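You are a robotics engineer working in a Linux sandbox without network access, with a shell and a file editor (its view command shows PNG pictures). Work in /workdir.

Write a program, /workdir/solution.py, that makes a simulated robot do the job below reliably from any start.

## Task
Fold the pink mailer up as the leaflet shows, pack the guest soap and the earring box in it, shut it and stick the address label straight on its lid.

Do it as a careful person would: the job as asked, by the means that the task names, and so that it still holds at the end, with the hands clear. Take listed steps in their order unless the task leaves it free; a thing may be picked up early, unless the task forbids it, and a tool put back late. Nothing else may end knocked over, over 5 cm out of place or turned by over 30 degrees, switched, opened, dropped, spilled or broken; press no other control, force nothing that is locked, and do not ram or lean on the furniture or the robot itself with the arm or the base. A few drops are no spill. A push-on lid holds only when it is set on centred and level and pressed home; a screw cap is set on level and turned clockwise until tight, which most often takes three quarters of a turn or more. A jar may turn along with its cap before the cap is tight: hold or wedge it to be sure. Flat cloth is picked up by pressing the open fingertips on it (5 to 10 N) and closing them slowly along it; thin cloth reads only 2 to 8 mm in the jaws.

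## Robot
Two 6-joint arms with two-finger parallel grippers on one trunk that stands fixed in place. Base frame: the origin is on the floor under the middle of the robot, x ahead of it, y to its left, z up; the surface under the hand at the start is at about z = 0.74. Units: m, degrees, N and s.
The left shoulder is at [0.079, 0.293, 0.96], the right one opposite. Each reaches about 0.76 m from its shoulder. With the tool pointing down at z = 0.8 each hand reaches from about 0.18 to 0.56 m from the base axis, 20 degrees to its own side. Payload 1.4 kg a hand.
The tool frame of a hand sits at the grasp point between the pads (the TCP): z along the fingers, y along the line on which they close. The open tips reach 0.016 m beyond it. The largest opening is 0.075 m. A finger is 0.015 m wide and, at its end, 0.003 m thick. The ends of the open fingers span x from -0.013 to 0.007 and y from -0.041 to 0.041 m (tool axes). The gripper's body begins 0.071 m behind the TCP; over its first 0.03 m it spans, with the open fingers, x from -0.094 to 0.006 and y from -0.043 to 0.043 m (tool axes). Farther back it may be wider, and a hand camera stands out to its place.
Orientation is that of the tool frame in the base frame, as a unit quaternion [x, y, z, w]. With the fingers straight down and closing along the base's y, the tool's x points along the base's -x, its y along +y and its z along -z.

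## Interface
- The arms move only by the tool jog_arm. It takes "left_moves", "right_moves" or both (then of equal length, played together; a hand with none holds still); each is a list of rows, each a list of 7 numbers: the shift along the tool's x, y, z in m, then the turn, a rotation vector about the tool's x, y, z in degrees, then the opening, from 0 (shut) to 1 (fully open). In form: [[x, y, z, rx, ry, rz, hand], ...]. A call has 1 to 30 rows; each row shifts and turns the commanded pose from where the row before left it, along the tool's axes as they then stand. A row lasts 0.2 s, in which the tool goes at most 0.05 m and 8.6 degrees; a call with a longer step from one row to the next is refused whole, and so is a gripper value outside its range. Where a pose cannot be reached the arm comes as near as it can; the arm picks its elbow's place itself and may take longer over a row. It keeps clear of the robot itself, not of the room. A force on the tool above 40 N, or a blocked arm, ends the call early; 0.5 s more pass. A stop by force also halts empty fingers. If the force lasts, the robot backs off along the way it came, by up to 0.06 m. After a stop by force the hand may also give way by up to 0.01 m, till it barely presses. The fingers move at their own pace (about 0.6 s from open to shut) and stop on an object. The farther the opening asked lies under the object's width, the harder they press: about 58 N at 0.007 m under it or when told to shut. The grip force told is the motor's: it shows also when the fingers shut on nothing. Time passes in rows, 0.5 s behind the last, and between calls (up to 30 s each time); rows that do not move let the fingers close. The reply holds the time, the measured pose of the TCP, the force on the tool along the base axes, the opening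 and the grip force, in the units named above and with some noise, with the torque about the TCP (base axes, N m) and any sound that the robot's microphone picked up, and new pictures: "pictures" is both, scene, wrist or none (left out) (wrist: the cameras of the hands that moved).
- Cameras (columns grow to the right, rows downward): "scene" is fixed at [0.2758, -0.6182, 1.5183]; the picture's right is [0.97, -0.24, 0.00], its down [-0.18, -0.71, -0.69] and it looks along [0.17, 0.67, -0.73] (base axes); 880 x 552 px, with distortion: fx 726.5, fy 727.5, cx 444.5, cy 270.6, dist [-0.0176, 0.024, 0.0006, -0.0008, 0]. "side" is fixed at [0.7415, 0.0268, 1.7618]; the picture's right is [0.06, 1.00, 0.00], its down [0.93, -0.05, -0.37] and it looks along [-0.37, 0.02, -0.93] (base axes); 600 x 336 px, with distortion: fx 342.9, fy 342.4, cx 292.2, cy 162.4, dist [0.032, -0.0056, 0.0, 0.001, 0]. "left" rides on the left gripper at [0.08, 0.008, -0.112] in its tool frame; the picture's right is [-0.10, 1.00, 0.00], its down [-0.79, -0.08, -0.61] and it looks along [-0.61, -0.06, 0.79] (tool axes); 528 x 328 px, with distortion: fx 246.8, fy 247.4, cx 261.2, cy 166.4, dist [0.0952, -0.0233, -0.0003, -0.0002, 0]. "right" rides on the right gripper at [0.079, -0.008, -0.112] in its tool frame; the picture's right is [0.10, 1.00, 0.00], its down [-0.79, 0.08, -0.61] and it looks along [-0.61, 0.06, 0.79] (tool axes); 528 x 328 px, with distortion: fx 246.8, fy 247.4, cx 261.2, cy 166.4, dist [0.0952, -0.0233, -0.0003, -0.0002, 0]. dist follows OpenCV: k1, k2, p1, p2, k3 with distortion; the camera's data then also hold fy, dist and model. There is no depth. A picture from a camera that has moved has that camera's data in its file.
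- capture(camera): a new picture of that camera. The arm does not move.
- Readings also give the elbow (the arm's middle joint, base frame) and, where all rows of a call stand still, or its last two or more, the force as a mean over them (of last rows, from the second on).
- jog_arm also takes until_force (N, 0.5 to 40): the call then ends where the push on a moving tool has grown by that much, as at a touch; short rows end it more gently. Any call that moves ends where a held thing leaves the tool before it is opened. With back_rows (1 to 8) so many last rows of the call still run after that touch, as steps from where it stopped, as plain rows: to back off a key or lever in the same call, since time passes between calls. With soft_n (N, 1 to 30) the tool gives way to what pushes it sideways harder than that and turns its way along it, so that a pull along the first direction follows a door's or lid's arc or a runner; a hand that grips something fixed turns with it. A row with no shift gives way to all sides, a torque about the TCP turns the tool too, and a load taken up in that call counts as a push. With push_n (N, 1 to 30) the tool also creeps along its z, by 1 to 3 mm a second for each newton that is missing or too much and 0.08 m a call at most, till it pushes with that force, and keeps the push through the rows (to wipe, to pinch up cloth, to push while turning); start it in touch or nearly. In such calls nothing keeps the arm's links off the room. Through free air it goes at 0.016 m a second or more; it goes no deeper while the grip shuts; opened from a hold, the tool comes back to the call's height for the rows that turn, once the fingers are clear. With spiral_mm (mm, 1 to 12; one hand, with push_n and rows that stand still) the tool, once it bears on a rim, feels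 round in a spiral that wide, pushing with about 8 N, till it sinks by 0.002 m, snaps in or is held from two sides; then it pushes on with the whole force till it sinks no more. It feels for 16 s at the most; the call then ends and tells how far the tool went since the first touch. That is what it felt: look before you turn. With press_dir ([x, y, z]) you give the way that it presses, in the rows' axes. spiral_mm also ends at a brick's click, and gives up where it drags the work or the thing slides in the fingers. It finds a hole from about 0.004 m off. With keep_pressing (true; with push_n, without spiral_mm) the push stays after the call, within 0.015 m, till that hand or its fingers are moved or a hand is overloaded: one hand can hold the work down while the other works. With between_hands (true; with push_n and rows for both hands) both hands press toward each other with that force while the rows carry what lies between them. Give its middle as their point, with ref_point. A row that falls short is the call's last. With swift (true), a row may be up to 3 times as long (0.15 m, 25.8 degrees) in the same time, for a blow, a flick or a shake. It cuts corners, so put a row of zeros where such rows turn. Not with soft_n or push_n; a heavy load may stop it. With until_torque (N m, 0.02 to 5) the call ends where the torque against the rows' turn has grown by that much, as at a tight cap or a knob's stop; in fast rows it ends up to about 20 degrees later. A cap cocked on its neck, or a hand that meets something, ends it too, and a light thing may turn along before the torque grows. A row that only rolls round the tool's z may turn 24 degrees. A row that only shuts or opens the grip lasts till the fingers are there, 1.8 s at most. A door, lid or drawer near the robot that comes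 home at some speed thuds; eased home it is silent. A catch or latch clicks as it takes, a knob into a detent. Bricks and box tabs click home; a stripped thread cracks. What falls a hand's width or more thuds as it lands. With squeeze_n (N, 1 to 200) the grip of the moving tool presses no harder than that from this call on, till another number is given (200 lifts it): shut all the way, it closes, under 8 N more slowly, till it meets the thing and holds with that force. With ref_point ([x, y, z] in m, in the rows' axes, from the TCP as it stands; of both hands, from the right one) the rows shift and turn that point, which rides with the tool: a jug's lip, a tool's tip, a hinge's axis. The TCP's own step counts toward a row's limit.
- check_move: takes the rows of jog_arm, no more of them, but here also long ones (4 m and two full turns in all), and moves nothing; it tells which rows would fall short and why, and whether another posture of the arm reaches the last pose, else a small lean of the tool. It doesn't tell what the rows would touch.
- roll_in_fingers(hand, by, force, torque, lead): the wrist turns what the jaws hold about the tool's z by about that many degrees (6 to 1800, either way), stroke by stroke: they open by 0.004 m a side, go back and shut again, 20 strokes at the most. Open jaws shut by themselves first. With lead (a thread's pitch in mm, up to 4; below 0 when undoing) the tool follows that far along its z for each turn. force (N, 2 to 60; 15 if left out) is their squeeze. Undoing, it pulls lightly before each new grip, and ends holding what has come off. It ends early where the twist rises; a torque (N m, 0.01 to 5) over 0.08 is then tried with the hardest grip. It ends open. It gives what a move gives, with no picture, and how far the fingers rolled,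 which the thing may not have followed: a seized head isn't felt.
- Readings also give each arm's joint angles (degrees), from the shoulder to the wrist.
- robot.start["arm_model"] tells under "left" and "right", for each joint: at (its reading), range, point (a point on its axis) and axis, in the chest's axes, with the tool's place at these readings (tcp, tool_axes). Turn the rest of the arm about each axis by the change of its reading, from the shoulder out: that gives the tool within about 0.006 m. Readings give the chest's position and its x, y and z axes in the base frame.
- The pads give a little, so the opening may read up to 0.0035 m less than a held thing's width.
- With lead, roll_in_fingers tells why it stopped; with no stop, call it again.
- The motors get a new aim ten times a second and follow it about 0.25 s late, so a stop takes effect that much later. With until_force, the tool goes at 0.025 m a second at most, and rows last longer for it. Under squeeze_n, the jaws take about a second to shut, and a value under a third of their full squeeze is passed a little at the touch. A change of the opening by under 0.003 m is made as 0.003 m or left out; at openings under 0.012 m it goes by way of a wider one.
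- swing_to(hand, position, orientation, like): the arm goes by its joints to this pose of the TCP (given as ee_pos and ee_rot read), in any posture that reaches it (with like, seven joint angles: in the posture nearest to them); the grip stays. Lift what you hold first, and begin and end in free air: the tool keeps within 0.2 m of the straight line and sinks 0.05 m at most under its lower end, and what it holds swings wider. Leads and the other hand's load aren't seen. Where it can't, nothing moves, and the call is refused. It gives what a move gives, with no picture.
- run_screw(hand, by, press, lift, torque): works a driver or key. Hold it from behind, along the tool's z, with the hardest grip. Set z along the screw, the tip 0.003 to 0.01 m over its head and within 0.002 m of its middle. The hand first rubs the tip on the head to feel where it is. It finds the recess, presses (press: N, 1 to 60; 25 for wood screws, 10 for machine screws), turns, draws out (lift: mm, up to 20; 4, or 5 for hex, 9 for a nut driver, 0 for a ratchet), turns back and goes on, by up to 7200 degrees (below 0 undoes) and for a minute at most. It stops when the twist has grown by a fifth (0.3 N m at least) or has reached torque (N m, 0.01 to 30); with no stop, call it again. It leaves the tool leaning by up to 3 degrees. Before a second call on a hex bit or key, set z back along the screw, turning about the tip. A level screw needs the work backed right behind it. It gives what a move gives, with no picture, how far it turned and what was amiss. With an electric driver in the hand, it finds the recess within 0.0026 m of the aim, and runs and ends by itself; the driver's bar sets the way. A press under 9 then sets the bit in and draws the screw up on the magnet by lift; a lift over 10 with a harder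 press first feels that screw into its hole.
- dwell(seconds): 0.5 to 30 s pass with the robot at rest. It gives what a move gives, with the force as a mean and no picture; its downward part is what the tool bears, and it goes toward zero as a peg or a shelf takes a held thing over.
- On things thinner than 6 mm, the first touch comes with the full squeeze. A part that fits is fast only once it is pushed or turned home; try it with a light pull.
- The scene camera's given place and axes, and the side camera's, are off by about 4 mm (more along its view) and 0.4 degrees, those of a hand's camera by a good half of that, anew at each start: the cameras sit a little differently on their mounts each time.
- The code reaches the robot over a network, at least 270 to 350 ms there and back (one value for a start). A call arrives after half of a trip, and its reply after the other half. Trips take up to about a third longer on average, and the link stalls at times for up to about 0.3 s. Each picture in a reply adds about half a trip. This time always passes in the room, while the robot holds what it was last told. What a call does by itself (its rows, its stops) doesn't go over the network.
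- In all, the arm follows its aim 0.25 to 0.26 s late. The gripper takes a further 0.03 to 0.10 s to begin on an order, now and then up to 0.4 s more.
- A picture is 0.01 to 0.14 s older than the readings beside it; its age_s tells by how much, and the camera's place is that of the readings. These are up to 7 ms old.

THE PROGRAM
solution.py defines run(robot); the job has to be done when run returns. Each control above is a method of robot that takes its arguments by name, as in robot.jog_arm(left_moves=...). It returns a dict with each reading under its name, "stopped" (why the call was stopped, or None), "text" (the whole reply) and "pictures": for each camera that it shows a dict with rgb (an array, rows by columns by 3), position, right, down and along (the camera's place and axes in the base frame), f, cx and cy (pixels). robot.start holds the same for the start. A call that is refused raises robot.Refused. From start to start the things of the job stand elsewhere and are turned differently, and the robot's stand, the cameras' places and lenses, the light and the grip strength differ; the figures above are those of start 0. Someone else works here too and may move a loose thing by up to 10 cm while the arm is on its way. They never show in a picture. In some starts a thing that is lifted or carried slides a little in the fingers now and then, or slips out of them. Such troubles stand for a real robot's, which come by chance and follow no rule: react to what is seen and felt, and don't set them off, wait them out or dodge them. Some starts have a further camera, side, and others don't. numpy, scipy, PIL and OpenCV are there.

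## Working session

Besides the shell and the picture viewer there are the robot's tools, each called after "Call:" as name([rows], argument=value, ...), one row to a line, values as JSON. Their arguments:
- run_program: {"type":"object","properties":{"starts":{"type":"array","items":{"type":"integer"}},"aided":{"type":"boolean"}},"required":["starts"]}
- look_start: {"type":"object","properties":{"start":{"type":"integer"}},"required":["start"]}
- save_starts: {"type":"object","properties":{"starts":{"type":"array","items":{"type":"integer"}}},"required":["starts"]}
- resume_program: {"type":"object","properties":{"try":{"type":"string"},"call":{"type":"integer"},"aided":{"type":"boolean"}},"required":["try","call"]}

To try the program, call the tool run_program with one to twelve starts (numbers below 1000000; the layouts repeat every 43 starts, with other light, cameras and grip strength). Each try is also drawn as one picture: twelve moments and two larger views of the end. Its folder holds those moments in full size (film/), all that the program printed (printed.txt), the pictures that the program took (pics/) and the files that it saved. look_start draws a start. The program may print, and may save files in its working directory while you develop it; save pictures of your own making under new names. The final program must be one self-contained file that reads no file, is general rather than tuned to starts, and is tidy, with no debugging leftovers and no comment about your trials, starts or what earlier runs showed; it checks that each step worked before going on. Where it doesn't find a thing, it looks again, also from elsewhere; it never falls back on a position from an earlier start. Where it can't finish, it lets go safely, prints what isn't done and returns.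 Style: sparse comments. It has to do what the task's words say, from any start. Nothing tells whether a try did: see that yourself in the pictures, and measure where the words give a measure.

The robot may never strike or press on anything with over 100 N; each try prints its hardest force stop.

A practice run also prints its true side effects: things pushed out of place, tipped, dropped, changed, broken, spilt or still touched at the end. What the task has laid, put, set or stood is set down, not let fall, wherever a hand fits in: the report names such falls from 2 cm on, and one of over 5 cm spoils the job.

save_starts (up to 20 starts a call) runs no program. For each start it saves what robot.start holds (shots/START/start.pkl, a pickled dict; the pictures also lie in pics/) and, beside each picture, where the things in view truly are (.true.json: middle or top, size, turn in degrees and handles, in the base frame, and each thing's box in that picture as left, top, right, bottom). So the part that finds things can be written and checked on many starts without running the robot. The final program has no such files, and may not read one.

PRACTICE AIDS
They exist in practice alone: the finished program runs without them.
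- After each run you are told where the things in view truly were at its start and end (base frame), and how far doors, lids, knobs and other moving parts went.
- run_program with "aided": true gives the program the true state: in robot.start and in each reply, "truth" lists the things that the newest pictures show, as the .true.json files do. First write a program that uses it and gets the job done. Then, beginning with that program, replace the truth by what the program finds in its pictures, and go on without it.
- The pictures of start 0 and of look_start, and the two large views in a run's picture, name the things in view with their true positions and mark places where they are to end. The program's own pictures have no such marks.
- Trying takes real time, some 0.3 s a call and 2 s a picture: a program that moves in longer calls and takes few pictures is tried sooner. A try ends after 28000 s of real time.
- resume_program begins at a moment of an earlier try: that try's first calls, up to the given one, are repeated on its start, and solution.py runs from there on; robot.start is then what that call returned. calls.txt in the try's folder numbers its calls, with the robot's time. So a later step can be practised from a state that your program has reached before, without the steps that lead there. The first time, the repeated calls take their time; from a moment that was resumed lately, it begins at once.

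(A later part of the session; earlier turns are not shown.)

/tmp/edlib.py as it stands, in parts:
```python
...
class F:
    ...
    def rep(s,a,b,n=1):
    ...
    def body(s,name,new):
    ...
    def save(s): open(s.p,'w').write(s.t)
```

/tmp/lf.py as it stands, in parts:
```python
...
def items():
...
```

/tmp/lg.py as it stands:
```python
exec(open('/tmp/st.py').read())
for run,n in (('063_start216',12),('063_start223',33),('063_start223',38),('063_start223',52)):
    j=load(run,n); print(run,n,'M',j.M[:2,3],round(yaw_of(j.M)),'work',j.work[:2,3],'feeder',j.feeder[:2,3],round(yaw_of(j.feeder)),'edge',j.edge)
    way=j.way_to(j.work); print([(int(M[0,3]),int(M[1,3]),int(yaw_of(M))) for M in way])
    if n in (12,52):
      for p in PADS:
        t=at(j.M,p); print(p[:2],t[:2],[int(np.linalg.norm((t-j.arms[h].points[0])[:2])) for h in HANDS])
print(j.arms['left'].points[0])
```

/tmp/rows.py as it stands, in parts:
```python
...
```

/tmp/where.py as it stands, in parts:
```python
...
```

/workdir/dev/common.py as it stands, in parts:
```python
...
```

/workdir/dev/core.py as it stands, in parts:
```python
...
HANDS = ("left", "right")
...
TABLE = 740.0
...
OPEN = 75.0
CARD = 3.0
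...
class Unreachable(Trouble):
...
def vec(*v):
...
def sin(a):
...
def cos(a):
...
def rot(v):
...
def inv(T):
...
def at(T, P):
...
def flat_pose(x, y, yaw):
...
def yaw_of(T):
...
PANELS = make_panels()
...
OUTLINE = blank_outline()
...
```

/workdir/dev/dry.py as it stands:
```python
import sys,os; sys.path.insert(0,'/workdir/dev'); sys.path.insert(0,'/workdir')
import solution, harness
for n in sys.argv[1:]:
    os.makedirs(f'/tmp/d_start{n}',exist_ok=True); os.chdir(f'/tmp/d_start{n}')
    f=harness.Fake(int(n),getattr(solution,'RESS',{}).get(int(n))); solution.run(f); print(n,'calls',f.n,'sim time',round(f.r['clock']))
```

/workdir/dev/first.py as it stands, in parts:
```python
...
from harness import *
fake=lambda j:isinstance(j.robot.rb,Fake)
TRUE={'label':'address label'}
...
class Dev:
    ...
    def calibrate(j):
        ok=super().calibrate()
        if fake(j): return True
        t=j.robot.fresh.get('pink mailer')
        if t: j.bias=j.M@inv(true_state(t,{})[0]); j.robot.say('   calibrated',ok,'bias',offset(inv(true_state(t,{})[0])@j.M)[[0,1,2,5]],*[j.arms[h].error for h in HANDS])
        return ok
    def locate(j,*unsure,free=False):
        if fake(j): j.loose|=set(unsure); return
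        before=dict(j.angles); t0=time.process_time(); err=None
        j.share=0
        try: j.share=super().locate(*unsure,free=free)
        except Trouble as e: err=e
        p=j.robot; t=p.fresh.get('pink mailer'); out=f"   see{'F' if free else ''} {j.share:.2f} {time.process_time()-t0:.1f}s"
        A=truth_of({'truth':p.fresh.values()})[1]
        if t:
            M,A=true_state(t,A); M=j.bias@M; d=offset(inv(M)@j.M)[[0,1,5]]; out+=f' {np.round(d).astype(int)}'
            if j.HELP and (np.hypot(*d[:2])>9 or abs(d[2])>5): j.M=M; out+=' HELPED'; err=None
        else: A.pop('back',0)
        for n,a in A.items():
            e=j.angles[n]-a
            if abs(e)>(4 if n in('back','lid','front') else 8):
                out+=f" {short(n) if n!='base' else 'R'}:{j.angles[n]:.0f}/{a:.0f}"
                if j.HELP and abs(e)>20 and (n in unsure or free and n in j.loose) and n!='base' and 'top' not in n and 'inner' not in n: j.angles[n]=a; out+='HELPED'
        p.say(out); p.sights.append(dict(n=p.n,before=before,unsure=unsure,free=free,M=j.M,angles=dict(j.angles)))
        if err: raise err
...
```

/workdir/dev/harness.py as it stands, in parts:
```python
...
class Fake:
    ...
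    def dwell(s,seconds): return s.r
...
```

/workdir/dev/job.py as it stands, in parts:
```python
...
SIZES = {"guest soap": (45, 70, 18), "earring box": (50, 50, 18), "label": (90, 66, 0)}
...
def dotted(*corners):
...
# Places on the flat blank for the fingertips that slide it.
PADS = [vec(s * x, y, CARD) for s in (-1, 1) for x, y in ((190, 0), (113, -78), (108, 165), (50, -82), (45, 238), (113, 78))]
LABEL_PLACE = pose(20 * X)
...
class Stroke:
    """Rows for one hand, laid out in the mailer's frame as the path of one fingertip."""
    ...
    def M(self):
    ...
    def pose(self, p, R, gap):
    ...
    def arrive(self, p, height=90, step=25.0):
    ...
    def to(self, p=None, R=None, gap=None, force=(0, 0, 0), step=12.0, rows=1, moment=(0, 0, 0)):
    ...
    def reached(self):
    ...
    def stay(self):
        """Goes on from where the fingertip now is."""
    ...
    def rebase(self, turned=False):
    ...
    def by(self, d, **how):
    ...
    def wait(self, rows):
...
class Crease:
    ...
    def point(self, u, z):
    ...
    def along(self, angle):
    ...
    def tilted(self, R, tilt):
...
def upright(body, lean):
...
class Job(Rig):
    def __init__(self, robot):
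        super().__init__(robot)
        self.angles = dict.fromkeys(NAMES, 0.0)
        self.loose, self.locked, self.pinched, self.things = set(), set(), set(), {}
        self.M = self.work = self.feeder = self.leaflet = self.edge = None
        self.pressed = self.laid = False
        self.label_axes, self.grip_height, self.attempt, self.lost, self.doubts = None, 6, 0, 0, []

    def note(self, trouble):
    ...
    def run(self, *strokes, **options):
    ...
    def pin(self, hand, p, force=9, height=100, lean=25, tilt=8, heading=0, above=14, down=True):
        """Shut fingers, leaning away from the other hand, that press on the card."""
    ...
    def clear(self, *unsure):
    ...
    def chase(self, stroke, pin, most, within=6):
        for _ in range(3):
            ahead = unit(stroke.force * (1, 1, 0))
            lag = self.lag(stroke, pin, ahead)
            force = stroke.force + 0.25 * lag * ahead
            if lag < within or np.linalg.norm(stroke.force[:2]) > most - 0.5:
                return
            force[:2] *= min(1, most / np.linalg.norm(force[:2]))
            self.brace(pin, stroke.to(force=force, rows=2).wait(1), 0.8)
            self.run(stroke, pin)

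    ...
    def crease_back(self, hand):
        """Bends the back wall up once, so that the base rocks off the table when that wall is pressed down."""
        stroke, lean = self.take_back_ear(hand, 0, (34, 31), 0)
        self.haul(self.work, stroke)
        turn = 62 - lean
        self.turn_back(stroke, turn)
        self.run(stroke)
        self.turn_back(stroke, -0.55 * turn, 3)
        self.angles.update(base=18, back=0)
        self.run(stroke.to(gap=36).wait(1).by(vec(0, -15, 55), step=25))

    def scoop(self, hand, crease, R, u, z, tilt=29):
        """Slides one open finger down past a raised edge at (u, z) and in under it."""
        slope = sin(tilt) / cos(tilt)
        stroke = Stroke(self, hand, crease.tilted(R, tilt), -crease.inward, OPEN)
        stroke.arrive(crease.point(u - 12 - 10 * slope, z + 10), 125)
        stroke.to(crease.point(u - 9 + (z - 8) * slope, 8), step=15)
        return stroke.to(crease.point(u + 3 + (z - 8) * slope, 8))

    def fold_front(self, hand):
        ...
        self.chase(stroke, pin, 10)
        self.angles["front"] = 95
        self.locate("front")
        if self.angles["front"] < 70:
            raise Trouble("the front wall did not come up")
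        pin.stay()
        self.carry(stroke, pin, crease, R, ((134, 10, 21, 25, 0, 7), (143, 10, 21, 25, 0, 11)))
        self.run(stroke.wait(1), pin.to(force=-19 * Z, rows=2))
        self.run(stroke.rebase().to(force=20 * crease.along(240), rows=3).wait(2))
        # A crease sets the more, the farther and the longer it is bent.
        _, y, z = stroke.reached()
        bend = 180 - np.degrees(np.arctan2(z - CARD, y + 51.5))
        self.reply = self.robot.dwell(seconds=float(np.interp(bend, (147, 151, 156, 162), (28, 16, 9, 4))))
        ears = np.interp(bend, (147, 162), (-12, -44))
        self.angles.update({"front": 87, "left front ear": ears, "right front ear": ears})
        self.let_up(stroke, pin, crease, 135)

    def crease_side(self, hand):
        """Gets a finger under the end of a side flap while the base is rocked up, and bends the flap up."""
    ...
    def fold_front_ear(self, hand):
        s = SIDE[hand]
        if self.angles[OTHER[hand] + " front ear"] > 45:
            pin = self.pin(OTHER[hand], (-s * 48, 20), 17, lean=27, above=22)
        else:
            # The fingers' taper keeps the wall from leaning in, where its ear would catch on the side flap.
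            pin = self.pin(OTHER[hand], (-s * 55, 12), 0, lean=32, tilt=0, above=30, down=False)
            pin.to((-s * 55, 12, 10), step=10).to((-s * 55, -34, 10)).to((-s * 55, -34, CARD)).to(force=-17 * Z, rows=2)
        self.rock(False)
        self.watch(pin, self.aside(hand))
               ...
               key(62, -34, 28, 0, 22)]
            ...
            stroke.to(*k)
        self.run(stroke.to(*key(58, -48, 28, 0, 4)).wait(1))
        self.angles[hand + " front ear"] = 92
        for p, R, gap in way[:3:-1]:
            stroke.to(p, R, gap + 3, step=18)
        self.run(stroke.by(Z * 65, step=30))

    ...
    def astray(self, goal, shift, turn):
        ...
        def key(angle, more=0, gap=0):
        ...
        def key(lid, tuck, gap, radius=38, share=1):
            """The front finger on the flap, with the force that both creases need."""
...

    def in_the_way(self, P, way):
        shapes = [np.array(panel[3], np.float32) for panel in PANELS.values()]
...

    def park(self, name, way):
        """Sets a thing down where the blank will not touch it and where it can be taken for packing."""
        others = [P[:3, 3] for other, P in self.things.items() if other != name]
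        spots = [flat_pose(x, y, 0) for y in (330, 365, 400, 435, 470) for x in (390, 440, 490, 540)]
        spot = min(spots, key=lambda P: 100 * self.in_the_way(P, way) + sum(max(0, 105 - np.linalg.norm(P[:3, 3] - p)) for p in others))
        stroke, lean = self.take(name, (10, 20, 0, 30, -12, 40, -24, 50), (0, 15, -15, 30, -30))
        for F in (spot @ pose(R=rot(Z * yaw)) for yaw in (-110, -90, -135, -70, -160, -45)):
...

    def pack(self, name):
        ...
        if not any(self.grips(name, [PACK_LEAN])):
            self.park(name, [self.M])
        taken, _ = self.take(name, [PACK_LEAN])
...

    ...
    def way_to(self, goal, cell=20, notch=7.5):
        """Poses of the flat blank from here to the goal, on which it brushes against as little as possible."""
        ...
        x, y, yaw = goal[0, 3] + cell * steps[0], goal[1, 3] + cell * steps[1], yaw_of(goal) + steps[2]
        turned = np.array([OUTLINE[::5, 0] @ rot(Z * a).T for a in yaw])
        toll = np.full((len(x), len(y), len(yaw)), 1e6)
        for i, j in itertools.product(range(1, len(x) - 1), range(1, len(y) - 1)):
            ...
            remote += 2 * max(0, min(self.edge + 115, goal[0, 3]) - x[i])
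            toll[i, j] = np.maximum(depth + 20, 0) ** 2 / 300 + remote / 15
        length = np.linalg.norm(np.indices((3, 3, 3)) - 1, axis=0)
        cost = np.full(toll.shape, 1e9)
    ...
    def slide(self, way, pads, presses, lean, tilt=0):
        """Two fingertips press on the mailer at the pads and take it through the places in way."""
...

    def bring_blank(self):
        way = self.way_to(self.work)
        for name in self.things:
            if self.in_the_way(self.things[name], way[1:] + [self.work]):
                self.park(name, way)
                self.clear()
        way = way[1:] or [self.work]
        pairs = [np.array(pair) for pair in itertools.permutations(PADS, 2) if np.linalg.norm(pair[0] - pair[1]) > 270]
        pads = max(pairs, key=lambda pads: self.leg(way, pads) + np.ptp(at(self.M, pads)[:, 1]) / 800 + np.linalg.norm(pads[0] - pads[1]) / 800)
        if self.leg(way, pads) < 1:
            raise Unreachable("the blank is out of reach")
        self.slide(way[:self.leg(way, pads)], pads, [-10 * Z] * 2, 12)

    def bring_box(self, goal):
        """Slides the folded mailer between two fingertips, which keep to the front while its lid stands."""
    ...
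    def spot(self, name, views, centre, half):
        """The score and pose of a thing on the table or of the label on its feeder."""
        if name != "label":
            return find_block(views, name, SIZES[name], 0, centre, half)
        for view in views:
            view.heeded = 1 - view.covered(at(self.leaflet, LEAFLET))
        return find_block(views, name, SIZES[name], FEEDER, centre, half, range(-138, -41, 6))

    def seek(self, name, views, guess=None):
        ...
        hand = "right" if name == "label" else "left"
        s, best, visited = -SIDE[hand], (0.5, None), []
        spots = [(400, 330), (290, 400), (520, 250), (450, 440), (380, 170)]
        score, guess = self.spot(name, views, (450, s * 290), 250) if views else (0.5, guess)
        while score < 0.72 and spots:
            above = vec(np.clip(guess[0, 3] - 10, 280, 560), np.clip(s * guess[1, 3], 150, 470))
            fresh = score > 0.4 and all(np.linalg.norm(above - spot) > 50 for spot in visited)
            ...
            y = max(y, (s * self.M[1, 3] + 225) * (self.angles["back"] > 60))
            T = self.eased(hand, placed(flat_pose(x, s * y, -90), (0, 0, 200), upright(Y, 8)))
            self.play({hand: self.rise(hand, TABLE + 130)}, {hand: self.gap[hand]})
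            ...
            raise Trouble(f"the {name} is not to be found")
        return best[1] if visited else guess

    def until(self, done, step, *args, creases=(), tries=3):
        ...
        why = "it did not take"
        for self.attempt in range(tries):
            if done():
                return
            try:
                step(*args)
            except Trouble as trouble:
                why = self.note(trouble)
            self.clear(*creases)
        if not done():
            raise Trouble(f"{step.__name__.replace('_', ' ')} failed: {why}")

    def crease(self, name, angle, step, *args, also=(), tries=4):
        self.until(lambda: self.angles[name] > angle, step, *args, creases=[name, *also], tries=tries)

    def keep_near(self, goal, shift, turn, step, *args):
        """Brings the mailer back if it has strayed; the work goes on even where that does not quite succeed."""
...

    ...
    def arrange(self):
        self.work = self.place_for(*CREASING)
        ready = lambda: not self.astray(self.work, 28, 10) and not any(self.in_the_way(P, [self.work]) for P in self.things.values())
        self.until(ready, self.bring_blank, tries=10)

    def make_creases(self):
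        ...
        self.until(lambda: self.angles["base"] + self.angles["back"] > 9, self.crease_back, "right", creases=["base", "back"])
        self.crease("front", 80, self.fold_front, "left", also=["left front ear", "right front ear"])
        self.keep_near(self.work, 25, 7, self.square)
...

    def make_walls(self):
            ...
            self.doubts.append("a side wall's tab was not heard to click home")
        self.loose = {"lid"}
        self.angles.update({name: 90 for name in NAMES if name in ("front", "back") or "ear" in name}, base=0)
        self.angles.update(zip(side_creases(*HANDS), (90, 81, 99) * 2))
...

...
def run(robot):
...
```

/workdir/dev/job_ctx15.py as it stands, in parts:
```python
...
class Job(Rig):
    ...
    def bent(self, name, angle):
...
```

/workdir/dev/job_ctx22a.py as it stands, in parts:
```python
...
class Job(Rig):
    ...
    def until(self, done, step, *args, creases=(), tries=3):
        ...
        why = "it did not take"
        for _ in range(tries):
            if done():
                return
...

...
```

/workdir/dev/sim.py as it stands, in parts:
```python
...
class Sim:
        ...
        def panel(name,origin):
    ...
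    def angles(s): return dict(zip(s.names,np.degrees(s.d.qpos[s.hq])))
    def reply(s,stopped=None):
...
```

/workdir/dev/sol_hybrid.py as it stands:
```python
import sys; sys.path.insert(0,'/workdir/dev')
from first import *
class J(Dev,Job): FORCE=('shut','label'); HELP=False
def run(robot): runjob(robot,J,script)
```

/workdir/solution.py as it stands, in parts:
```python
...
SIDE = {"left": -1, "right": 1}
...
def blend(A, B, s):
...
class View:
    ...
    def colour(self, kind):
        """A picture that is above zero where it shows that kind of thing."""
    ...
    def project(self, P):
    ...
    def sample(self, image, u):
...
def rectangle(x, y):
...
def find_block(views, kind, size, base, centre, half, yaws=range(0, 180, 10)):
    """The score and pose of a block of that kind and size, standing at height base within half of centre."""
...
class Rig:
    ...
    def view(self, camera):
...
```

```bash
cd /workdir; cp dev/final_062.py solution.py; cat runs/065_start218/log.txt | cut -c1-220; python3 dev/pics.py 065_start218 83:l 83:r 84:l 84:r 88:l 88:r
```

```text
83 244s exp:10 l[-39.3  -1.5  33.6] F[ 2 -6 11] w25.2 r[30.2 19.5 -0.1] F[ 1  1 22] w0.0 M(2,13,1) B=16 F=144 LBE=90 LFE=-20 LT=-0 LW=0 L=0 RBE=90 RFE=-20 RT=-0 RW=0
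84 246s exp:10 l[-40.2   1.7  30.3] F[  5 -12  12] w25.2 r[29.9 19.7  0. ] F[ 2  1 23] w0.0 M(2,13,1) B=16 F=149 LBE=90 LFE=-36 LT=-0 LW=0 L=0 RBE=90 RFE=-36 RT=-0 RW=0
85 248s exp:11 l[-39.2   0.7  31.3] F[ 2 -2  5] w25.2 r[29.9 19.7  0.1] F[ 0  2 22] w0.0 M(2,13,1) B=16 F=149 LBE=90 LFE=-37 LT=-0 LW=0 L=0 RBE=90 RFE=-37 RT=-0 RW=0
86 251s exp:12 l[-42.7  10.5  35.1] F[ 1 -2  3] w24.8 r[29.1 32.9  0.7] F[-1  1 21] w0.0 M(-2,24,-4) B=16 F=143 LBE=90 LFE=-22 LT=-0 LW=0 L=0 RBE=90 RFE=-22 RT=-0 RW=0
87 254s exp:14 l[-43.8  12.9  33.3] F[ 2 -9  5] w25.2 r[28.8 32.9  0.8] F[ 0  1 22] w0.0 M(-2,24,-4) B=16 F=145 LBE=90 LFE=-26 LT=-0 LW=0 L=0 RBE=90 RFE=-26 RT=-0 RW=0
88 256s exp:14 l[-44.4  14.6  31.1] F[  3 -10  10] w25.2 r[28.7 33.   0.9] F[ 0  1 21] w0.0 M(-2,24,-4) B=16 F=148 LBE=90 LFE=-34 LT=-0 LW=0 L=0 RBE=90 RFE=-34 RT=-0 RW=0
wall 29
```

```bash
cd /workdir; python3 dev/show.py 063_start224 88-104 | cut -c1-200 | sed 's/soap([^)]*) //; s/box([^)]*) //'; python3 /tmp/where.py 063_start224; python3 /tmp/rows.py 063_start224 92 l 8-18; python3 /tmp/rows.py 063_start224 99 l 8-18; grep -l "fold_front:4[0-9][0-9]'" runs/06*/log.txt
```

```text
== 063_start224

88 262s crease_back:404 r[92 40 48] F[1 -2 7] w2 M(6,3,1) B=56
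89 267s crease_back:407 r[90 55 101] F[-1 0 -2] w36 M(6,8,-0) B=23
90 271s retreat:299 M(6,8,-0)  | seeF 0.86 0.4s [1 0 1]
91 276s watch:249 l[-202 -39 162] F[-1 2 0] w0 r[25 85 7] F[-1 4 14] w0 M(3,15,-1,t23)  | see 0.77 0.0s [0 1 1]
92 280s fold_front:429 l[-43 -54 24] F[0 0 3] w74 M(4,13,-1,t23) STOP row 14 L at 40 
TROUBLE stopped in row 14 (left hand): the force on the tool passed its limit at 40 N (the readings 
93 284s retreat:299 M(5,34,-2,t24) 
94 286s settle:864 l[-202 -35 164] F[0 -4 -2] w0 r[199 -40 176] F[-1 3 0] w0 M(5,34,-2,t24) 
95 287s settle:864 l[-202 -36 163] F[-1 -4 -1] w0 r[199 -40 175] F[0 0 1] w0 M(5,34,-2,t24)  | seeF 0.95 0.5s [ 0 -1  1]
98 293s watch:249 l[-201 -42 164] F[0 -3 0] w0 r[23 86 6] F[2 -4 14] w0 M(4,15,-1,t24)  | see 0.75 0.0s [-1  2  1]
99 297s fold_front:429 l[-41 -51 20] F[-10 -16 31] w75 M(6,12,-1,t24) 
100 300s watch:249 r[31 21 4] F[3 -3 22] w0 M(9,5,-0) F=41
102 305s locate:234 l[-41 -51 20] F[-9 -14 30] w75 r[31 21 4] F[5 -1 24] w0 M(9,5,-0)  | see 0.54 0.5s [-1  1  1]
92 fold_front:429 left q [ 45.  24. 137. -21.  90. -47.] tcp [356.  55. 777.] F [ 0.  -0.2  2.8] M [ 60. 320. -70.] line through [244.  76. 778.] cam [321. 187. 844.] room 83 ssed its limit at 40
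{'address label': ([0.555, -0.334, 0.815], [0.09, 0.066, 0.0], -77.0)} [ 550.31 -327.47] [-9.74  3.18]
err [-0.5  0.6 -0.   3.  -0.1 -4.1] before [ 13.1   6.  111.7  44.9  72.8 -46.4] [376.6 206.3 901.8] [2.0, 0.8, -0.1] floor -3.7882812209983316
8 [ 50.  11. 139. -12.  92. -45.] [339.2  39.3 814.1] 75 77 (114, 'rightcam', 'FEEDER')
9 [ 48.  15. 139. -15.  92. -45.] [346.6  39.3 801.7] 75 76 (114, 'rightcam', 'FEEDER')
10 [ 47.  18. 139. -18.  91. -46.] [354.1  39.3 789.3] 75 77 (114, 'rightcam', 'FEEDER')
11 [ 46.  21. 138. -21.  90. -47.] [361.6  39.3 776.9] 75 81 (114, 'rightcam', 'FEEDER')
12 [ 45.  25. 137. -24.  90. -48.] [369.1  39.3 764.5] 75 86 (114, 'rightcam', 'FEEDER')
13 [ 44.  26. 135. -23.  89. -49.] [381.1  39.3 764.5] 75 98 (114, 'rightcam', 'FEEDER')
14 [ 44.  26. 135. -23.  89. -49.] [381.1  39.3 764.5] 75 98 (114, 'rightcam', 'FEEDER')
after [ 45.2  23.7 137.3 -20.7  89.9 -47.1] [362.2  47.3 764.2] [0.0, -0.2, 2.8] stopped in row 14 (left hand): the force on the tool passed its limit at 40 N (the readings are from after the stop); the commanded pose is now the measured one
err [-0.5  0.6 -0.   3.  -0.1 -4.1] before [ 12.6   9.9 106.8  45.7  73.  -46.4] [397.  205.2 903.8] [-2.9, 0.5, -0.1] floor -3.7882812209983316
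8 [ 46.  14. 136. -12.  90. -48.] [361.3  40.8 814.1] 75 95 (108, 'rightcam', 'FEEDER')
9 [ 45.  17. 136. -14.  89. -49.] [368.8  40.7 801.7] 75 96 (108, 'rightcam', 'FEEDER')
10 [ 44.  20. 135. -17.  89. -49.] [376.3  40.6 789.3] 75 98 (108, 'rightcam', 'FEEDER')
11 [ 43.  24. 134. -20.  88. -50.] [383.8  40.5 776.9] 75 102 (108, 'rightcam', 'FEEDER')
12 [ 42.  27. 133. -22.  88. -51.] [391.2  40.4 764.5] 75 108 (108, 'rightcam', 'FEEDER')
13 [ 41.  28. 131. -21.  87. -52.] [403.2  40.2 764.5] 75 119 (108, 'rightcam', 'FEEDER')
14 [ 41.  28. 131. -21.  87. -52.] [403.2  40.2 764.5] 75 119 (108, 'rightcam', 'FEEDER')
after [ 41.1  27.  131.1 -16.4  85.7 -50. ] [387.4  46.7 760.3] [-15.8, 10.0, 30.9] None
runs/060_start188/log.txt
runs/061_start211/log.txt
runs/061_start212/log.txt
runs/063_start224/log.txt
```

```bash
cd /workdir; grep -h "TROUBLE" runs/06[01]_*/log.txt | cut -c1-200 | sed 's/(the readings.*the \[/[/' | sort | uniq -c | sort -rn | head -30; cat /tmp/edlib.py; cat /tmp/all.sh /tmp/rep.py; sed -n 120,170p dev/harness.py
```

```text
      2 TROUBLE the mailer is not to be seen ['bring_blank:1129', 'slide:1085', 'watch:250', 'locate:43']
      2 TROUBLE the finger missed the tuck flap ['close_lid:892', 'shut_lid:842']
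      2 TROUBLE row 11 (row 11: the arm would meet the other arm; short by 0.024 m and 8.0 degrees) ['apply_label:1379', 'lay_label:1340', 'run:262', 'play:860']
      2 TROUBLE fold tuck failed: it did not take ['shut:1252', 'crease:1189', 'until:1186']
      2 TROUBLE close lid failed: it did not take ['shut:1267', 'until:1197']
      2 TROUBLE a wing did not fold ['fold_wings:772', 'hold_lid:691', 'fold_wing:767']
      1 TROUBLE the mailer is not to be seen ['arrange:1215', 'until:1184', 'clear:319', 'locate:43']
      1 TROUBLE the label is not where it was ['apply_label:1378', 'take_label:1317']
      1 TROUBLE the label is 6 mm off and turned by -6 degrees ['label:1374']
      1 TROUBLE the label is 5 mm off and turned by -6 degrees ['label:1374']
      1 TROUBLE the label is 15 mm off and turned by -4 degrees ['label:1387']
      1 TROUBLE the guest soap slipped out of the fingers ['pack:963', 'lay_in:972', 'bear:925', 'run:261']
      1 TROUBLE the front wall did not come up ['fold_front:444']
      1 TROUBLE the front wall did not come up ['fold_front:443']
      1 TROUBLE the earring box slipped out of the fingers ['bring_blank:1111', 'park:952', 'put:931', 'bear:925']
      1 TROUBLE stopped in row 7 (right hand): the force on the tool passed its limit at 54 N ['build_walls:663', 'first_side:649', 'trim_back:542', 'watch:248']
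      1 TROUBLE stopped in row 5 (left hand): the force on the tool passed its limit at 52 N (the readings are from after the  ['build_walls:663', 'first_side:656', 'relock_side:640', 'lock_side:632']
      1 TROUBLE stopped in row 30 (right hand): the force on the tool passed its limit at 40 N (the readings are from after th ['fold_front_ear:493', 'run:262', 'play:860']
      1 TROUBLE stopped in row 2 (right hand): the force on the tool passed its limit at 40 N ['close_lid:892', 'shut_lid:857', 'run:262', 'play:860']
      1 TROUBLE stopped in row 14 (left hand): the force on the tool passed its limit at 43 N ['fold_front:429', 'run:262', 'play:860']
      1 TROUBLE row 5 (row 5: the arm would meet the other arm; short by 0.029 m and 6.0 degrees) ['apply_label:1379', 'lay_label:1341', 'watch:249', 'run:262']
      1 TROUBLE row 11 (row 11: the arm would meet the other arm; short by 0.025 m and 8.0 degrees) ['apply_label:1379', 'lay_label:1340', 'run:262', 'play:860']
      1 TROUBLE row 11 (row 11: the arm would meet the other arm; short by 0.023 m and 7.0 degrees) ['apply_label:1379', 'lay_label:1340', 'run:262', 'play:860']
      1 TROUBLE row 11 (row 11: the arm would meet the other arm; short by 0.022 m and 7.0 degrees) ['apply_label:1379', 'lay_label:1340', 'run:262', 'play:860']
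      1 TROUBLE build walls failed: stopped in row 5 (left hand): the force on the tool passed its limit at 52 N (the readings ['make_walls:1232', 'until:1186']
      1 TROUBLE build walls failed: a side wall did not come up ['make_walls:1232', 'until:1186']
      1 TROUBLE bring blank failed: the mailer is not to be seen ['arrange:1226', 'until:1197']
      1 TROUBLE apply label failed: row 11 (row 11: the arm would meet the other arm; short by 0.024 m and 8.0 degrees) ['label:1384', 'until:1197']
      1 TROUBLE apply label failed: row 11 (row 11: the arm would meet the other arm; short by 0.023 m and 7.0 degrees) ['label:1384', 'until:1197']
      1 TROUBLE a wing did not fold ['fold_wings:785', 'fold_wing:775']
import re
class F:
    def __init__(s,p): s.p='/workdir/dev/'+p; s.t=open(s.p).read()
    def rep(s,a,b,n=1):
        assert s.t.count(a)>=1,a
        assert n!=1 or s.t.count(a)==1,('many',a)
        s.t=s.t.replace(a,b)
    def body(s,name,new):
        m=re.search(r'    def '+name+r'\(.*?(?=\n    def |\n\nclass |\n\ndef |\Z)',s.t,re.S); assert m,name
        s.t=s.t[:m.start()]+new.strip('\n')+('\n' if new.strip() else '')+s.t[m.end()+(0 if new.strip() else 1):]
    def save(s): open(s.p,'w').write(s.t)
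cd /workdir; export OMP_NUM_THREADS=1
for n in "$@"; do python3 dev/dry.py $n > /tmp/dry_$n.txt 2>&1; done
import re,sys
for n in range(43):
    L=open(f'/tmp/d_start{n}/log.txt').read().split('\n'); o=open(f'/tmp/dry_{n}.txt').read().split('\n'); tag={l.split()[0]:l.split()[2] for l in L if re.match(r'\d+ \d+s \S',l)}
    out=[]; seen={}
    for l in o:
        m=re.match(r"call (\d+) clearance \((-?\d+), '(\w+)', '(\w+)'",l)
        if m: k=tag.get(m.group(1),'?').split(':')[0]; seen[k]=min(seen.get(k,(99,)),(int(m.group(2)),m.group(3)[:9]+m.group(4)[:4]))
        elif l.startswith('SHORT'): seen['SHORT '+tag.get(l.split()[1],'?')]=(0,'')
        elif 'Error' in l: out.append(l[:100])
    out+=[f'{k}{v[0]}{v[1]}' for k,v in seen.items()]+sorted(set(l[8:130] for l in L if l.startswith('TROUBLE')))
    if out or not any('labelled' in l for l in L): print(n,o[-2].split()[-1],*out)
    def jog_arm(s,**k):
        r=dict(s.r); s.n+=1; n=max(len(k.get(h+'_moves',[])) for h in HANDS); q={h:np.array(r[h+'_joint angles'])[Arm.JOINTS] for h in HANDS}; worst=(999,); assert 0<n<=30
        for i in range(n):
            for h in HANDS:
                if h+'_moves' not in k: continue
                row=np.array(k[h+'_moves'][i]); assert np.linalg.norm(row[:3])<=0.05 and (np.linalg.norm(row[3:6])<=8.6),row
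                s.T[h]=s.T[h]@nudge(row[:6]*[1000,1000,1000,1,1,1]); r[h+'_width']=row[6]*0.075
                try: q[h]=s.arms[h].joints_for(s.T[h],q[h],-0.3) if not s.arms[h].error.any() else s.arms[h].solve(s.T[h],q[h])
                except Unreachable: print('SHORT',s.n,i,h,q[h])
            gap={h:r[h+'_width']*1000 for h in HANDS}; worst=min(worst,clearance(s.arms,q,gap)+(i,),room_gap(s.arms,q,gap,getattr(getattr(s,'proxy',None),'job',None))+(i,)); s.trace.append((s.n,dict(q),gap))
        s.worst=min(s.worst,worst)
        if worst[0]<s.warn: print("call",getattr(getattr(s,"proxy",None),"n",s.n-1)+1,'clearance',worst)
        for h in HANDS: r[h+'_joint angles']=np.insert(q[h],2,0); r[h+'_ee_pos']=s.T[h][:3,3]/1000; r[h+'_ee_rot']=Rotation.from_matrix(s.T[h][:3,:3]).as_quat()
        r['clock']+=0.2*n+0.9; s.r=r; return r
    def capture(s,camera): return {'pictures':{camera:s.pics.get(camera,s.pics['scene'])}}
    def dwell(s,seconds): return s.r
    def swing_to(s,**k): return s.r
```

```bash
cd /workdir; cp dev/job.py dev/job_ctx25a.py; cp dev/core.py dev/core_ctx25a.py; cat > /tmp/e1.py <<'E'
import sys; sys.path.insert(0,'/tmp')
from edlib import F
f=F('job.py')
f.rep('''PADS = [vec(s * x, y, CARD) for s in (-1, 1) for x, y in ((190, 0), (113, -78), (108, 165), (50, -82), (45, 238), (113, 78))]''',
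'''PADS = np.array([(s * x, y, CARD) for s in (-1, 1) for x, y in (
    (196, 24), (196, -24), (130, 24), (130, -24), (113, -78), (113, 78), (108, 165), (50, -82), (45, 238), (55, 185), (55, 82), (55, 0))])''')
f.rep('''        slope = sin(tilt) / cos(tilt)
        stroke = Stroke(self, hand, crease.tilted(R, tilt), -crease.inward, OPEN)
        stroke.arrive(crease.point(u - 12 - 10 * slope, z + 10), 125)
        stroke.to(crease.point(u - 9 + (z - 8) * slope, 8), step=15)
        return stroke.to(crease.point(u + 3 + (z - 8) * slope, 8))''',
'''        slope, low = sin(tilt) / cos(tilt), np.clip(z / 3.4, 8, 16)
        stroke = Stroke(self, hand, crease.tilted(R, tilt), -crease.inward, OPEN)
        stroke.arrive(crease.point(u - 12 - 10 * slope, z + 10), 125)
        stroke.to(crease.point(u - 9 + (z - low) * slope, low), step=15)
        return stroke.to(crease.point(u + 3 + (z - low) * slope, low))''')
f.rep('''        self.run(stroke.rebase().to(force=20 * crease.along(240), rows=3).wait(2))
        # A crease sets the more, the farther and the longer it is bent.
        _, y, z = stroke.reached()
        bend = 180 - np.degrees(np.arctan2(z - CARD, y + 51.5))
        self.reply = self.robot.dwell(seconds=float(np.interp(bend, (147, 151, 156, 162), (28, 16, 9, 4))))
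        ears = np.interp(bend, (147, 162), (-12, -44))''',
'''        # A crease sets the more, the farther and the longer it is bent.
        for force in (20, 27, 33, 37):
            self.run(stroke.rebase().to(force=force * crease.along(240), rows=3).wait(2))
            _, y, z = stroke.reached()
            bend = 180 - np.degrees(np.arctan2(z - CARD, y + 51.5))
            if bend > 148.5 + 3 * (self.attempt and raised) or np.linalg.norm(self.reply[hand + "_contact_force"]) > 23:
                break
        self.reply = self.robot.dwell(seconds=float(np.interp(bend, (150, 154, 158, 163), (28, 18, 9, 4))))
        ears = np.interp(bend, (148, 163), (-12, -44))''')
f.rep('self.crease("front", 80,','self.crease("front", 83,')
f.body('in_the_way','''
    def leeway(self, P, way):
        """How far a thing's middle stays from the flat blank on its way."""
        shapes = [np.array(panel[3], np.float32) for panel in PANELS.values()]
        points = [tuple(at(inv(M), P[:3, 3])[:2]) for M in way]
        return -max(cv2.pointPolygonTest(shape, p, True) for shape in shapes for p in points)

    def parking(self, name, way):
        """A free place from which a thing can be taken for packing, as clear of the blank as may be."""
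        others = [P[:3, 3] for other, P in self.things.items() if other != name]
        spots = [flat_pose(x, y, 0) for y in (330, 365, 400, 435, 470) for x in (390, 440, 490, 540)]
        crowding = lambda P: sum(max(0, 105 - np.linalg.norm(P[:3, 3] - p)) for p in others)
        return min(spots, key=lambda P: max(0, 68 - self.leeway(P, way)) + crowding(P) ** 2 / 8)
''')
f.rep('''    def park(self, name, way):
        """Sets a thing down where the blank will not touch it and where it can be taken for packing."""
        others = [P[:3, 3] for other, P in self.things.items() if other != name]
        spots = [flat_pose(x, y, 0) for y in (330, 365, 400, 435, 470) for x in (390, 440, 490, 540)]
        spot = min(spots, key=lambda P: 100 * self.in_the_way(P, way) + sum(max(0, 105 - np.linalg.norm(P[:3, 3] - p)) for p in others))
''','''    def park(self, name, spot):
''')
f.rep('self.park(name, [self.M])','self.park(name, self.parking(name, [self.M]))')
f.body('leg','''
    def treads(self, tips):
        """For each hand, by how much fingertips at these places lie within its reach on the table."""
        spans = [np.linalg.norm((tips - self.arms[hand].points[0])[..., :2], axis=-1) for hand in HANDS]
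        near = tips[..., 0] - max(self.edge + 22, 270 - self.slack)
        return [np.minimum(near, np.minimum(590 - span, span - 295) + self.slack) for span in spans]

    def leg(self, way):
        """The pads on which the hands can follow the way farthest, and the places that they get to."""
        way = list(itertools.takewhile(lambda M: abs(yaw_of(inv(self.M) @ M)) < 65, way))
        tips = np.array([at(M, PADS) for M in (self.M, *way)])
        left, right = self.treads(tips)
        across, apart = tips[:, :, None, 1] - tips[:, None, :, 1], np.linalg.norm(PADS[:, None] - PADS, axis=2)
        fits = (left[:, :, None] > 0) & (right[:, None] > 0) & (across > 165 - self.slack / 2) & (apart > 250 - 2 * self.slack)
        counts = np.maximum(np.cumprod(fits, 0).sum(0) - 1, 0)
        merit = counts * np.interp(apart, (200, 290), (0.6, 1)) + (across[0] + apart) / 800 * (counts > 0)
        best = np.unravel_index(merit.argmax(), merit.shape)
        return PADS[list(best)], way[:counts[best]]
''')
f.body('bring_blank','''
    def bring_blank(self):
        way = self.way_to(self.work)[1:] or [self.work]
        for name, P in self.things.items():
            spot = self.parking(name, way)
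            if self.leeway(P, way) < min(62, self.leeway(spot, way) - 12):
                self.park(name, spot)
                self.clear()
        for self.slack in (0, 10, 20, 30):
            pads, part = self.leg(way)
            if len(part) >= min(len(way), 3 - self.slack // 10) and part:
                return self.slide(part, pads, [-10 * Z] * 2, 12)
        raise Unreachable("the blank is out of reach")
''')
f.rep('not any(self.in_the_way(P, [self.work]) for P in self.things.values())','all(self.leeway(P, [self.work]) > 50 for P in self.things.values())')
f.rep('''        turned = np.array([OUTLINE[::5, 0] @ rot(Z * a).T for a in yaw])
''','''        turned, pads = (np.array([points @ rot(Z * a).T for a in yaw]) for points in (OUTLINE[::5, 0], PADS))
''')
f.rep('''            toll[i, j] = np.maximum(depth + 20, 0) ** 2 / 300 + remote / 15
''','''            tips = pads + (x[i], y[j], TABLE)
            spread = sum(np.where(room > 8, s * tips[..., 1], -300).max(1) for s, room in zip((1, -1), self.treads(tips)))
            toll[i, j] = np.maximum(depth + 20, 0) ** 2 / 300 + remote / 15 + np.clip(230 - spread, 0, 120) / 30
''')
f.save()
E
python3 /tmp/e1.py; grep -n "HANDS =\|^SIDE\|^OTHER\|^NEAR\|FAR" dev/core.py | head; grep -n "leeway" dev/core.py dev/job.py | head -20
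```

```text
12:HANDS = ("left", "right")
13:OTHER = {"left": "right", "right": "left"}
14:SIDE = {"left": -1, "right": 1}
19:NEAR, FAR = 170, 760
702:    seen[(grid[..., 0] > FAR) | (grid[..., 0] < NEAR)] = -1
dev/core.py:408:        self.leeway = np.array([8 if name in loose else 1.2 for name in NAMES])
dev/core.py:421:        sigma = np.concatenate([(12, 12, 4), self.leeway] + [sight.spread for sight in self.sights])
dev/core.py:474:            self.leeway[h] = 8
dev/core.py:485:        self.angles = np.where(self.seen & (self.leeway > 2), self.angles, self.expected)
dev/job.py:244:            self.loose |= {name for name, leeway in zip(NAMES, tracker.leeway) if leeway > 2}
dev/job.py:948:    def leeway(self, P, way):
dev/job.py:959:        return min(spots, key=lambda P: max(0, 68 - self.leeway(P, way)) + crowding(P) ** 2 / 8)
dev/job.py:1141:            if self.leeway(P, way) < min(62, self.leeway(spot, way) - 12):
dev/job.py:1244:        ready = lambda: not self.astray(self.work, 28, 10) and all(self.leeway(P, [self.work]) > 50 for P in self.things.values())
```

```bash
cd /workdir; cat > /tmp/e2.py <<'E'
import sys; sys.path.insert(0,'/tmp')
from edlib import F
f=F('job.py')
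f.rep('self.leeway(','self.berth(',0); f.rep('def leeway(','def berth(')
f.rep('def treads(self, tips):','def treads(self, tips, slack=0):'); f.rep('def leg(self, way):','def leg(self, way, slack):')
f.rep('self.treads(tips)\n        across','self.treads(tips, slack)\n        across'); f.rep('self.leg(way)','self.leg(way, slack)')
f.rep('self.slack','slack',0)
f.rep('if len(part) >= min(len(way), 3 - slack // 10) and part:','if len(part) >= min(len(way), 2 if slack < 20 else 1):')
f.rep('''        if name != "label":
            return find_block(views, name, SIZES[name], 0, centre, half)
''','''        if name != "label":
            score, P = find_block(views, name, SIZES[name], 0, centre, half)
            rim = at(P, dotted(*rectangle(48, 52)))
            ground = [view.sample(view.colour(kind), view.project(rim)) > 0 for view in views for kind in ("wood", "card")]
            return score - 0.3 * (np.any(ground, 0).mean() < 0.4), P
''')
f.rep('''        s, best, visited = -SIDE[hand], (0.5, None), []
''','''        s, visited = -SIDE[hand], []
''')
f.rep('''        while score < 0.72 and spots:
''','''        best = (score, guess) if views and score > 0.5 else (0.5, None)
        while score < 0.72 and spots:
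''')
f.rep('''(0, 0, 200), upright(Y, 8)))''','''(0, 0, 200), upright(Y, 8 if x > 330 else -4)))''')
f.rep('''        return best[1] if visited else guess
''','''        return best[1]
''')
f.rep('''        for self.attempt in range(tries):
            if done():
                return
            try:
                step(*args)
            except Trouble as trouble:
                why = self.note(trouble)
            self.clear(*creases)
        if not done():
''','''        for self.attempt in range(tries):
            if done():
                return
            cramped = False
            try:
                step(*args)
            except Trouble as trouble:
                why, cramped = self.note(trouble), isinstance(trouble, Unreachable) or "would meet" in str(trouble)
            self.clear(*creases)
            if cramped and creases and self.label_axes is None:
                self.recentre()
        if not done():
''')
f.rep('''    def crease(self, name, angle''','''    def recentre(self):
        """Brings the mailer to its place, and with every further try nearer to the middle of both arms' reach."""
        self.work = blend(self.work, flat_pose(410, 10, -92), 0.25 * bool(self.attempt))
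        if self.walled:
            self.keep_near(self.work, 10, 3, self.bring_box, self.work, tries=1)
        elif max(self.angles[hand + " back ear"] for hand in HANDS) < 70:
            self.keep_near(self.work, 10, 3, self.bring_blank, tries=1)
        elif max(map(self.side_bend, HANDS)) < 215:
            self.keep_near(self.work, 10, 3, self.square, tries=1)

    def crease(self, name, angle''')
f.rep('''    def keep_near(self, goal, shift, turn, step, *args):''','''    def keep_near(self, goal, shift, turn, step, *args, tries=3):''')
f.rep('''        for _ in range(3):
            if self.astray(goal, shift, turn):''','''        for _ in range(tries):
            if self.astray(goal, shift, turn):''')
f.rep('self.pressed = self.laid = False','self.walled = self.pressed = self.laid = False')
f.rep('''        self.loose = {"lid"}
        self.angles.update({name: 90''','''        self.walled, self.loose = True, {"lid"}
        self.angles.update({name: 90''')
f.save()
f=F('first.py')
f.rep('''        if fake(j): return True
        t=j.robot.fresh''','''        if fake(j):
            if RNG:
                for h in HANDS: j.arms[h].error=RNG.normal(0,1,6)*(0.7,0.7,0.7,3,1.5,2)
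            return True
        t=j.robot.fresh''')
f.rep('''        if fake(j): j.loose|=set(unsure); return
''','''        if fake(j):
            j.loose|=set(unsure)
            if RNG and free and j.work is not None:
                moved=not np.allclose(j.M,getattr(j,'lastM',j.M)); d=RNG.normal(0,1,3)*((9,9,3) if moved else (3.5,3.5,1.3))
                j.lastM=j.M=j.M@flat_pose(*d)@pose(-TABLE*Z)
            return
''')
f.rep("fake=lambda j:","RNG=np.random.default_rng(int(os.environ['PERTURB'])*1000+int(sys.argv[1])) if os.environ.get('PERTURB') else None\nfake=lambda j:")
f.save()
E
python3 /tmp/e2.py; cp dev/sol_hybrid.py solution.py; export OMP_NUM_THREADS=1; time PERTURB=1 python3 dev/dry.py 3 | tail -5; grep -E "TROUBLE|##" /tmp/d_start3/log.txt | cut -c1-200; python3 /tmp/lg.py 2>&1 | grep -A1 063_
```

```text
call 146 clearance (23, 'rightcam', 'FEEDER', 27)
call 153 clearance (22, 'rightcam', 'FEEDER', 2)
3 calls 200 sim time 598
## prepare 21s [505.4  96.4] 38 192.0 [726.  36.]
## arrange 96s [367.  123.7] -88 [385. 130.]
## make_creases 253s [374.1 125.9] -92
## make_walls 350s [403.5 122.9] -95
## fill 409s [402.4 117.7] -94
## shut 511s [404.8 113. ] -96
## labelled 598s [452.1  36.6] -74
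063_start216 12 M [283.6 -11. ] -99 work [355.  60.] feeder [ 375.7 -332.7] -126 edge 177.0
[(283, -11, -99), (299, 4, -98), (316, 21, -96), (335, 40, -93), (355, 60, -90)]
--
063_start223 33 M [338.6 -40.8] 127 work [345. -40.] feeder [ 263.4 -424.5] -121 edge 187.0
[(338, -40, 127), (340, -40, 134), (340, -40, 142), (337, -40, 149), (332, -40, 157), (327, -40, 165), (325, -40, 172), (325, -40, 180), (325, -40, -172), (325, -40, -165), (325, -40, -157), (325, -40, -149), (325, -40, -142), (325, -40, -135), (325, -40, -127), (325, -40, -120), (325, -40, -112), (328, -40, -105), (335, -40, -97), (345, -40, -90)]
063_start223 38 M [332.5 -40.8] 143 work [345. -40.] feeder [ 263.4 -424.5] -121 edge 187.0
[(332, -40, 143), (328, -40, 150), (326, -40, 157), (325, -40, 165), (325, -40, 172), (325, -40, 180), (325, -40, -172), (325, -40, -165), (325, -40, -157), (325, -40, -149), (325, -40, -142), (325, -40, -135), (325, -40, -127), (325, -40, -120), (325, -40, -112), (328, -40, -105), (335, -40, -97), (345, -40, -90)]
063_start223 52 M [337.6 -38.2] 149 work [345. -40.] feeder [ 263.4 -424.5] -121 edge 187.0
[(337, -38, 149), (331, -39, 157), (327, -39, 164), (325, -39, 172), (325, -40, 180), (325, -40, -172), (325, -40, -165), (325, -40, -157), (325, -40, -149), (325, -40, -142), (325, -40, -135), (325, -40, -127), (325, -40, -120), (325, -40, -112), (328, -40, -105), (335, -40, -97), (345, -40, -90)]
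real	0m15.451s
user	0m15.155s
sys	0m0.169s
```

```bash
cd /workdir; python3 - <<'E'
import sys; sys.path.insert(0,'/tmp')
from edlib import F
f=F('job.py'); f.rep('if cramped and creases and self.label_axes is None:','if cramped and step != self.bring_blank and self.label_axes is None:'); f.save()
E
(export PERTURB=1; sh /tmp/all.sh $(seq 0 1 42) > /dev/null 2>&1 &) ; python3 /tmp/where.py 061_start207 | cut -c1-300; n=$(grep "STOP" runs/061_start207/log.txt | head -1 | cut -d' ' -f1); python3 dev/show.py 061_start207 $((n-4))-$((n+8)) | cut -c1-200; python3 /tmp/rows.py 061_start207 $n r 14-30 | cut -c1-160; cat runs/062_start217/printed.txt | cut -c1-200
```

```text
70 fold_front_ear:493 right q [ 39.  36. 115.   7.  68. -44.] tcp [364. -16. 760.] F [1.3 1.  3.1] M [ 10.  20. -30.] line through [357. -11. 761.] cam [ 347. -156.  818.] room 132 assed its limit at 4
229 shut_lid:857 right q [ 23.  24. 123.   4.  70.  34.] tcp [390. -74. 818.] F [ 1.2 -3.3  5.7] M [-20.  40.  10.] line through [384. -77. 817.] cam [ 270. -117.  901.] room 72 ssed its limit at 40
{'address label': ([0.523, -0.294, 0.815], [0.09, 0.066, 0.0], -83.0)} [ 518.82 -286.42] [5.25 1.18]
== 061_start207

66 230s fold_front:452 l[-35 3 41] F[1 -7 7] w24 r[33 23 3] F[0 0 16] w0 M(-1,-2,0) F=144 LFE=-22 RFE=-22
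67 232s let_up:374 l[-32 -68 92] F[0 3 -1] w24 r[33 22 3] F[-1 0 16] w0 M(-1,-2,0) F=86 LFE=-9 RFE=-9
68 236s retreat:299 M(3,2,0,t24)  | seeF 0.91 0.9s [-1 -1 -1]
69 241s watch:249 l[-197 -60 169] F[-1 -4 -1] w0 r[56 -37 4] F[2 -1 22] w0 M(-0,-6,-0) B=22 F=84 | see 0.85 0.0s [ 2 -3  0]
70 249s fold_front_ear:493 l[-58 -45 31] F[0 -1 0] w7 M(1,-2,-3) STOP row 30 R at 4 F=89 LFE=172
TROUBLE stopped in row 30 (right hand): the force on the tool passed its limit at 40 N (the readings
71 250s retreat:296 l[-58 -44 32] F[0 -1 0] w29 M(1,-2,-3) F=84 LFE=152
72 254s retreat:299 M(-2,-26,-5,t20) F=75 LFE=92
73 255s settle:869 l[-193 -62 168] F[-1 0 -3] w0 r[198 -4 170] F[-2 3 0] w0 M(-2,-26,-5,t20) 
74 256s settle:869 l[-193 -62 168] F[-1 2 -1] w0 r[198 -4 170] F[1 1 0] w0 M(-2,-26,-5,t20)  | seeF 0.87 0.6s [ 1 -1  0]
77 262s watch:249 l[-46 14 7] F[0 -3 20] w0 r[202 6 166] F[-2 3 0] w0 M(-1,-4,0) B=20 LFE=89 | see 0.82 0.0s [ 1 -3  0]
78 270s fold_front_ear:493 r[57 -48 29] F[0 1 3] w7 M(-1,-3,0) F=89 RFE=172
err [-0.6  0.2 -0.5 -0.2 -0.2  3.5] before [ 38.8  36.1 114.4   7.4  68.2 -44.1] [362.1  -8.4 743.8] [-1.0, -2.0, 22.0] floor -1.2549488923172774
trying again: stopped in row 29 (right hand): the force on the tool passed its limit at 40 N (the readings are from after the stop); the commanded pose is now the measured one
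trying again: row 6 (row 6: the arm would meet the robot's body; short by 0.005 m and 0.0 degrees)
trying again: row 7 (row 7: the arm would meet the robot's body; short by 0.025 m and 1.0 degrees)
trying again: row 7 (row 7: the arm would meet the robot's body; short by 0.025 m and 1.0 degrees)
trying again: row 7 (row 7: the arm would meet the robot's body; short by 0.02 m and 1.0 degrees)
folding the ears and the front wall: fold front ear failed: row 7 (row 7: the arm would meet the robot's body; short by 0.02 m and 1.0 degrees)
The mailer is packed, shut and labelled.Traceback (most recent call last):
  File "/tmp/rows.py", line 6, in <module>
    for i,r in enumerate(L[n]['kw'][h+'_moves']):
                         ~~~~~~~~~~^^^^^^^^^^^^
KeyError: 'right_moves'
```

```bash
cd /workdir; python3 - <<'E'
import sys; sys.path.insert(0,'/tmp')
from edlib import F
f=F('job.py')
f.rep('''        self.run(stroke.to(*key(58, -48, 28, 0, 4)).wait(1))
        self.angles[hand + " front ear"] = 92
        for p, R, gap in way[:3:-1]:
            stroke.to(p, R, gap + 3, step=18)
        self.run(stroke.by(Z * 65, step=30))''','''        self.run(stroke)
        # The pinch turns the mailer a little, so the pinning fingertip has to be able to slip.
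        pin.stay()
        self.run(stroke.wait(1).to(*key(58, -48, 28, 0, 4)).wait(1), pin.to(force=-8 * Z))
        self.angles[hand + " front ear"] = 92
        for p, R, gap in way[:3:-1]:
            stroke.to(p, R, gap + 3, step=18)
        pin.stay()
        self.run(stroke.by(Z * 65, step=30), pin.to(force=-14 * Z, rows=2))''')
f.save()
E
sleep 560; ls -lt /tmp/dry_*.txt | head -2
```

```text
-rw-r--r-- 1 agent agent  26 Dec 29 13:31 /tmp/dry_42.txt
-rw-r--r-- 1 agent agent  26 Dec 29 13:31 /tmp/dry_41.txt
```

```bash
cd /workdir; python3 /tmp/rep.py | cut -c1-520
```

```text
0 567 fold_back_ear11bodyfing crease_side19rightfingFEED
2 597 fold_front20leftBASE fold_front_ear15rightBASE a flap is out of reach ['crease_side:471', 'stance:329']
3 601 fold_wing23rightcamFEED leave22rightcamFEED
5 539 fold_back_ear20bodyfing
6 543 slide7rightcamFEED fold_back_ear17bodyfing
7 633 fold_back_ear21bodyfing
8 631 fold_front_ear13rightBASE
11 566 fold_back_ear17fingerbody
12 573 watch23rightcamFEED fold_back_ear17bodyfing
14 606 fold_front15leftBASE fold_front_ear17leftBASE a flap is out of reach ['crease_side:471', 'stance:329']
16 586 fold_back_ear18bodyfing fold_front_ear23bodybody
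17 571 leave22rightcamFEED
18 564 fold_front_ear23bodybody
20 584 catch22rightfingFEED
22 557 fold_back_ear20bodyfing
23 590 slide15rightcamFEED lay_label20rightbodyFEED a place is out of reach ['fold_tuck:733', 'hold_lid:709', 'arrive:60', 'cross:912']
24 603 slide19rightcamFEED watch20rightcamFEED fold_back_ear20fingerbody
25 560 fold_back_ear23bodyfing
26 610 fold_back_ear17bodyfing fold_front_ear21bodybody
27 578 fold_back_ear19bodyfing
29 596 fold_back_ear20bodyfing lay_label18rightbodyFEED
30 577 watch18righttipLEAF slide15righttipLEAF fold_back_ear21fingerbody
31 606 fold_back_ear22fingerbody
33 583 fold_back_ear21bodyfing
34 628 fold_back_ear13bodyfing
35 591 slide11rightcamFEED watch11rightcamFEED
38 562 fold_back_ear21bodyfing
```

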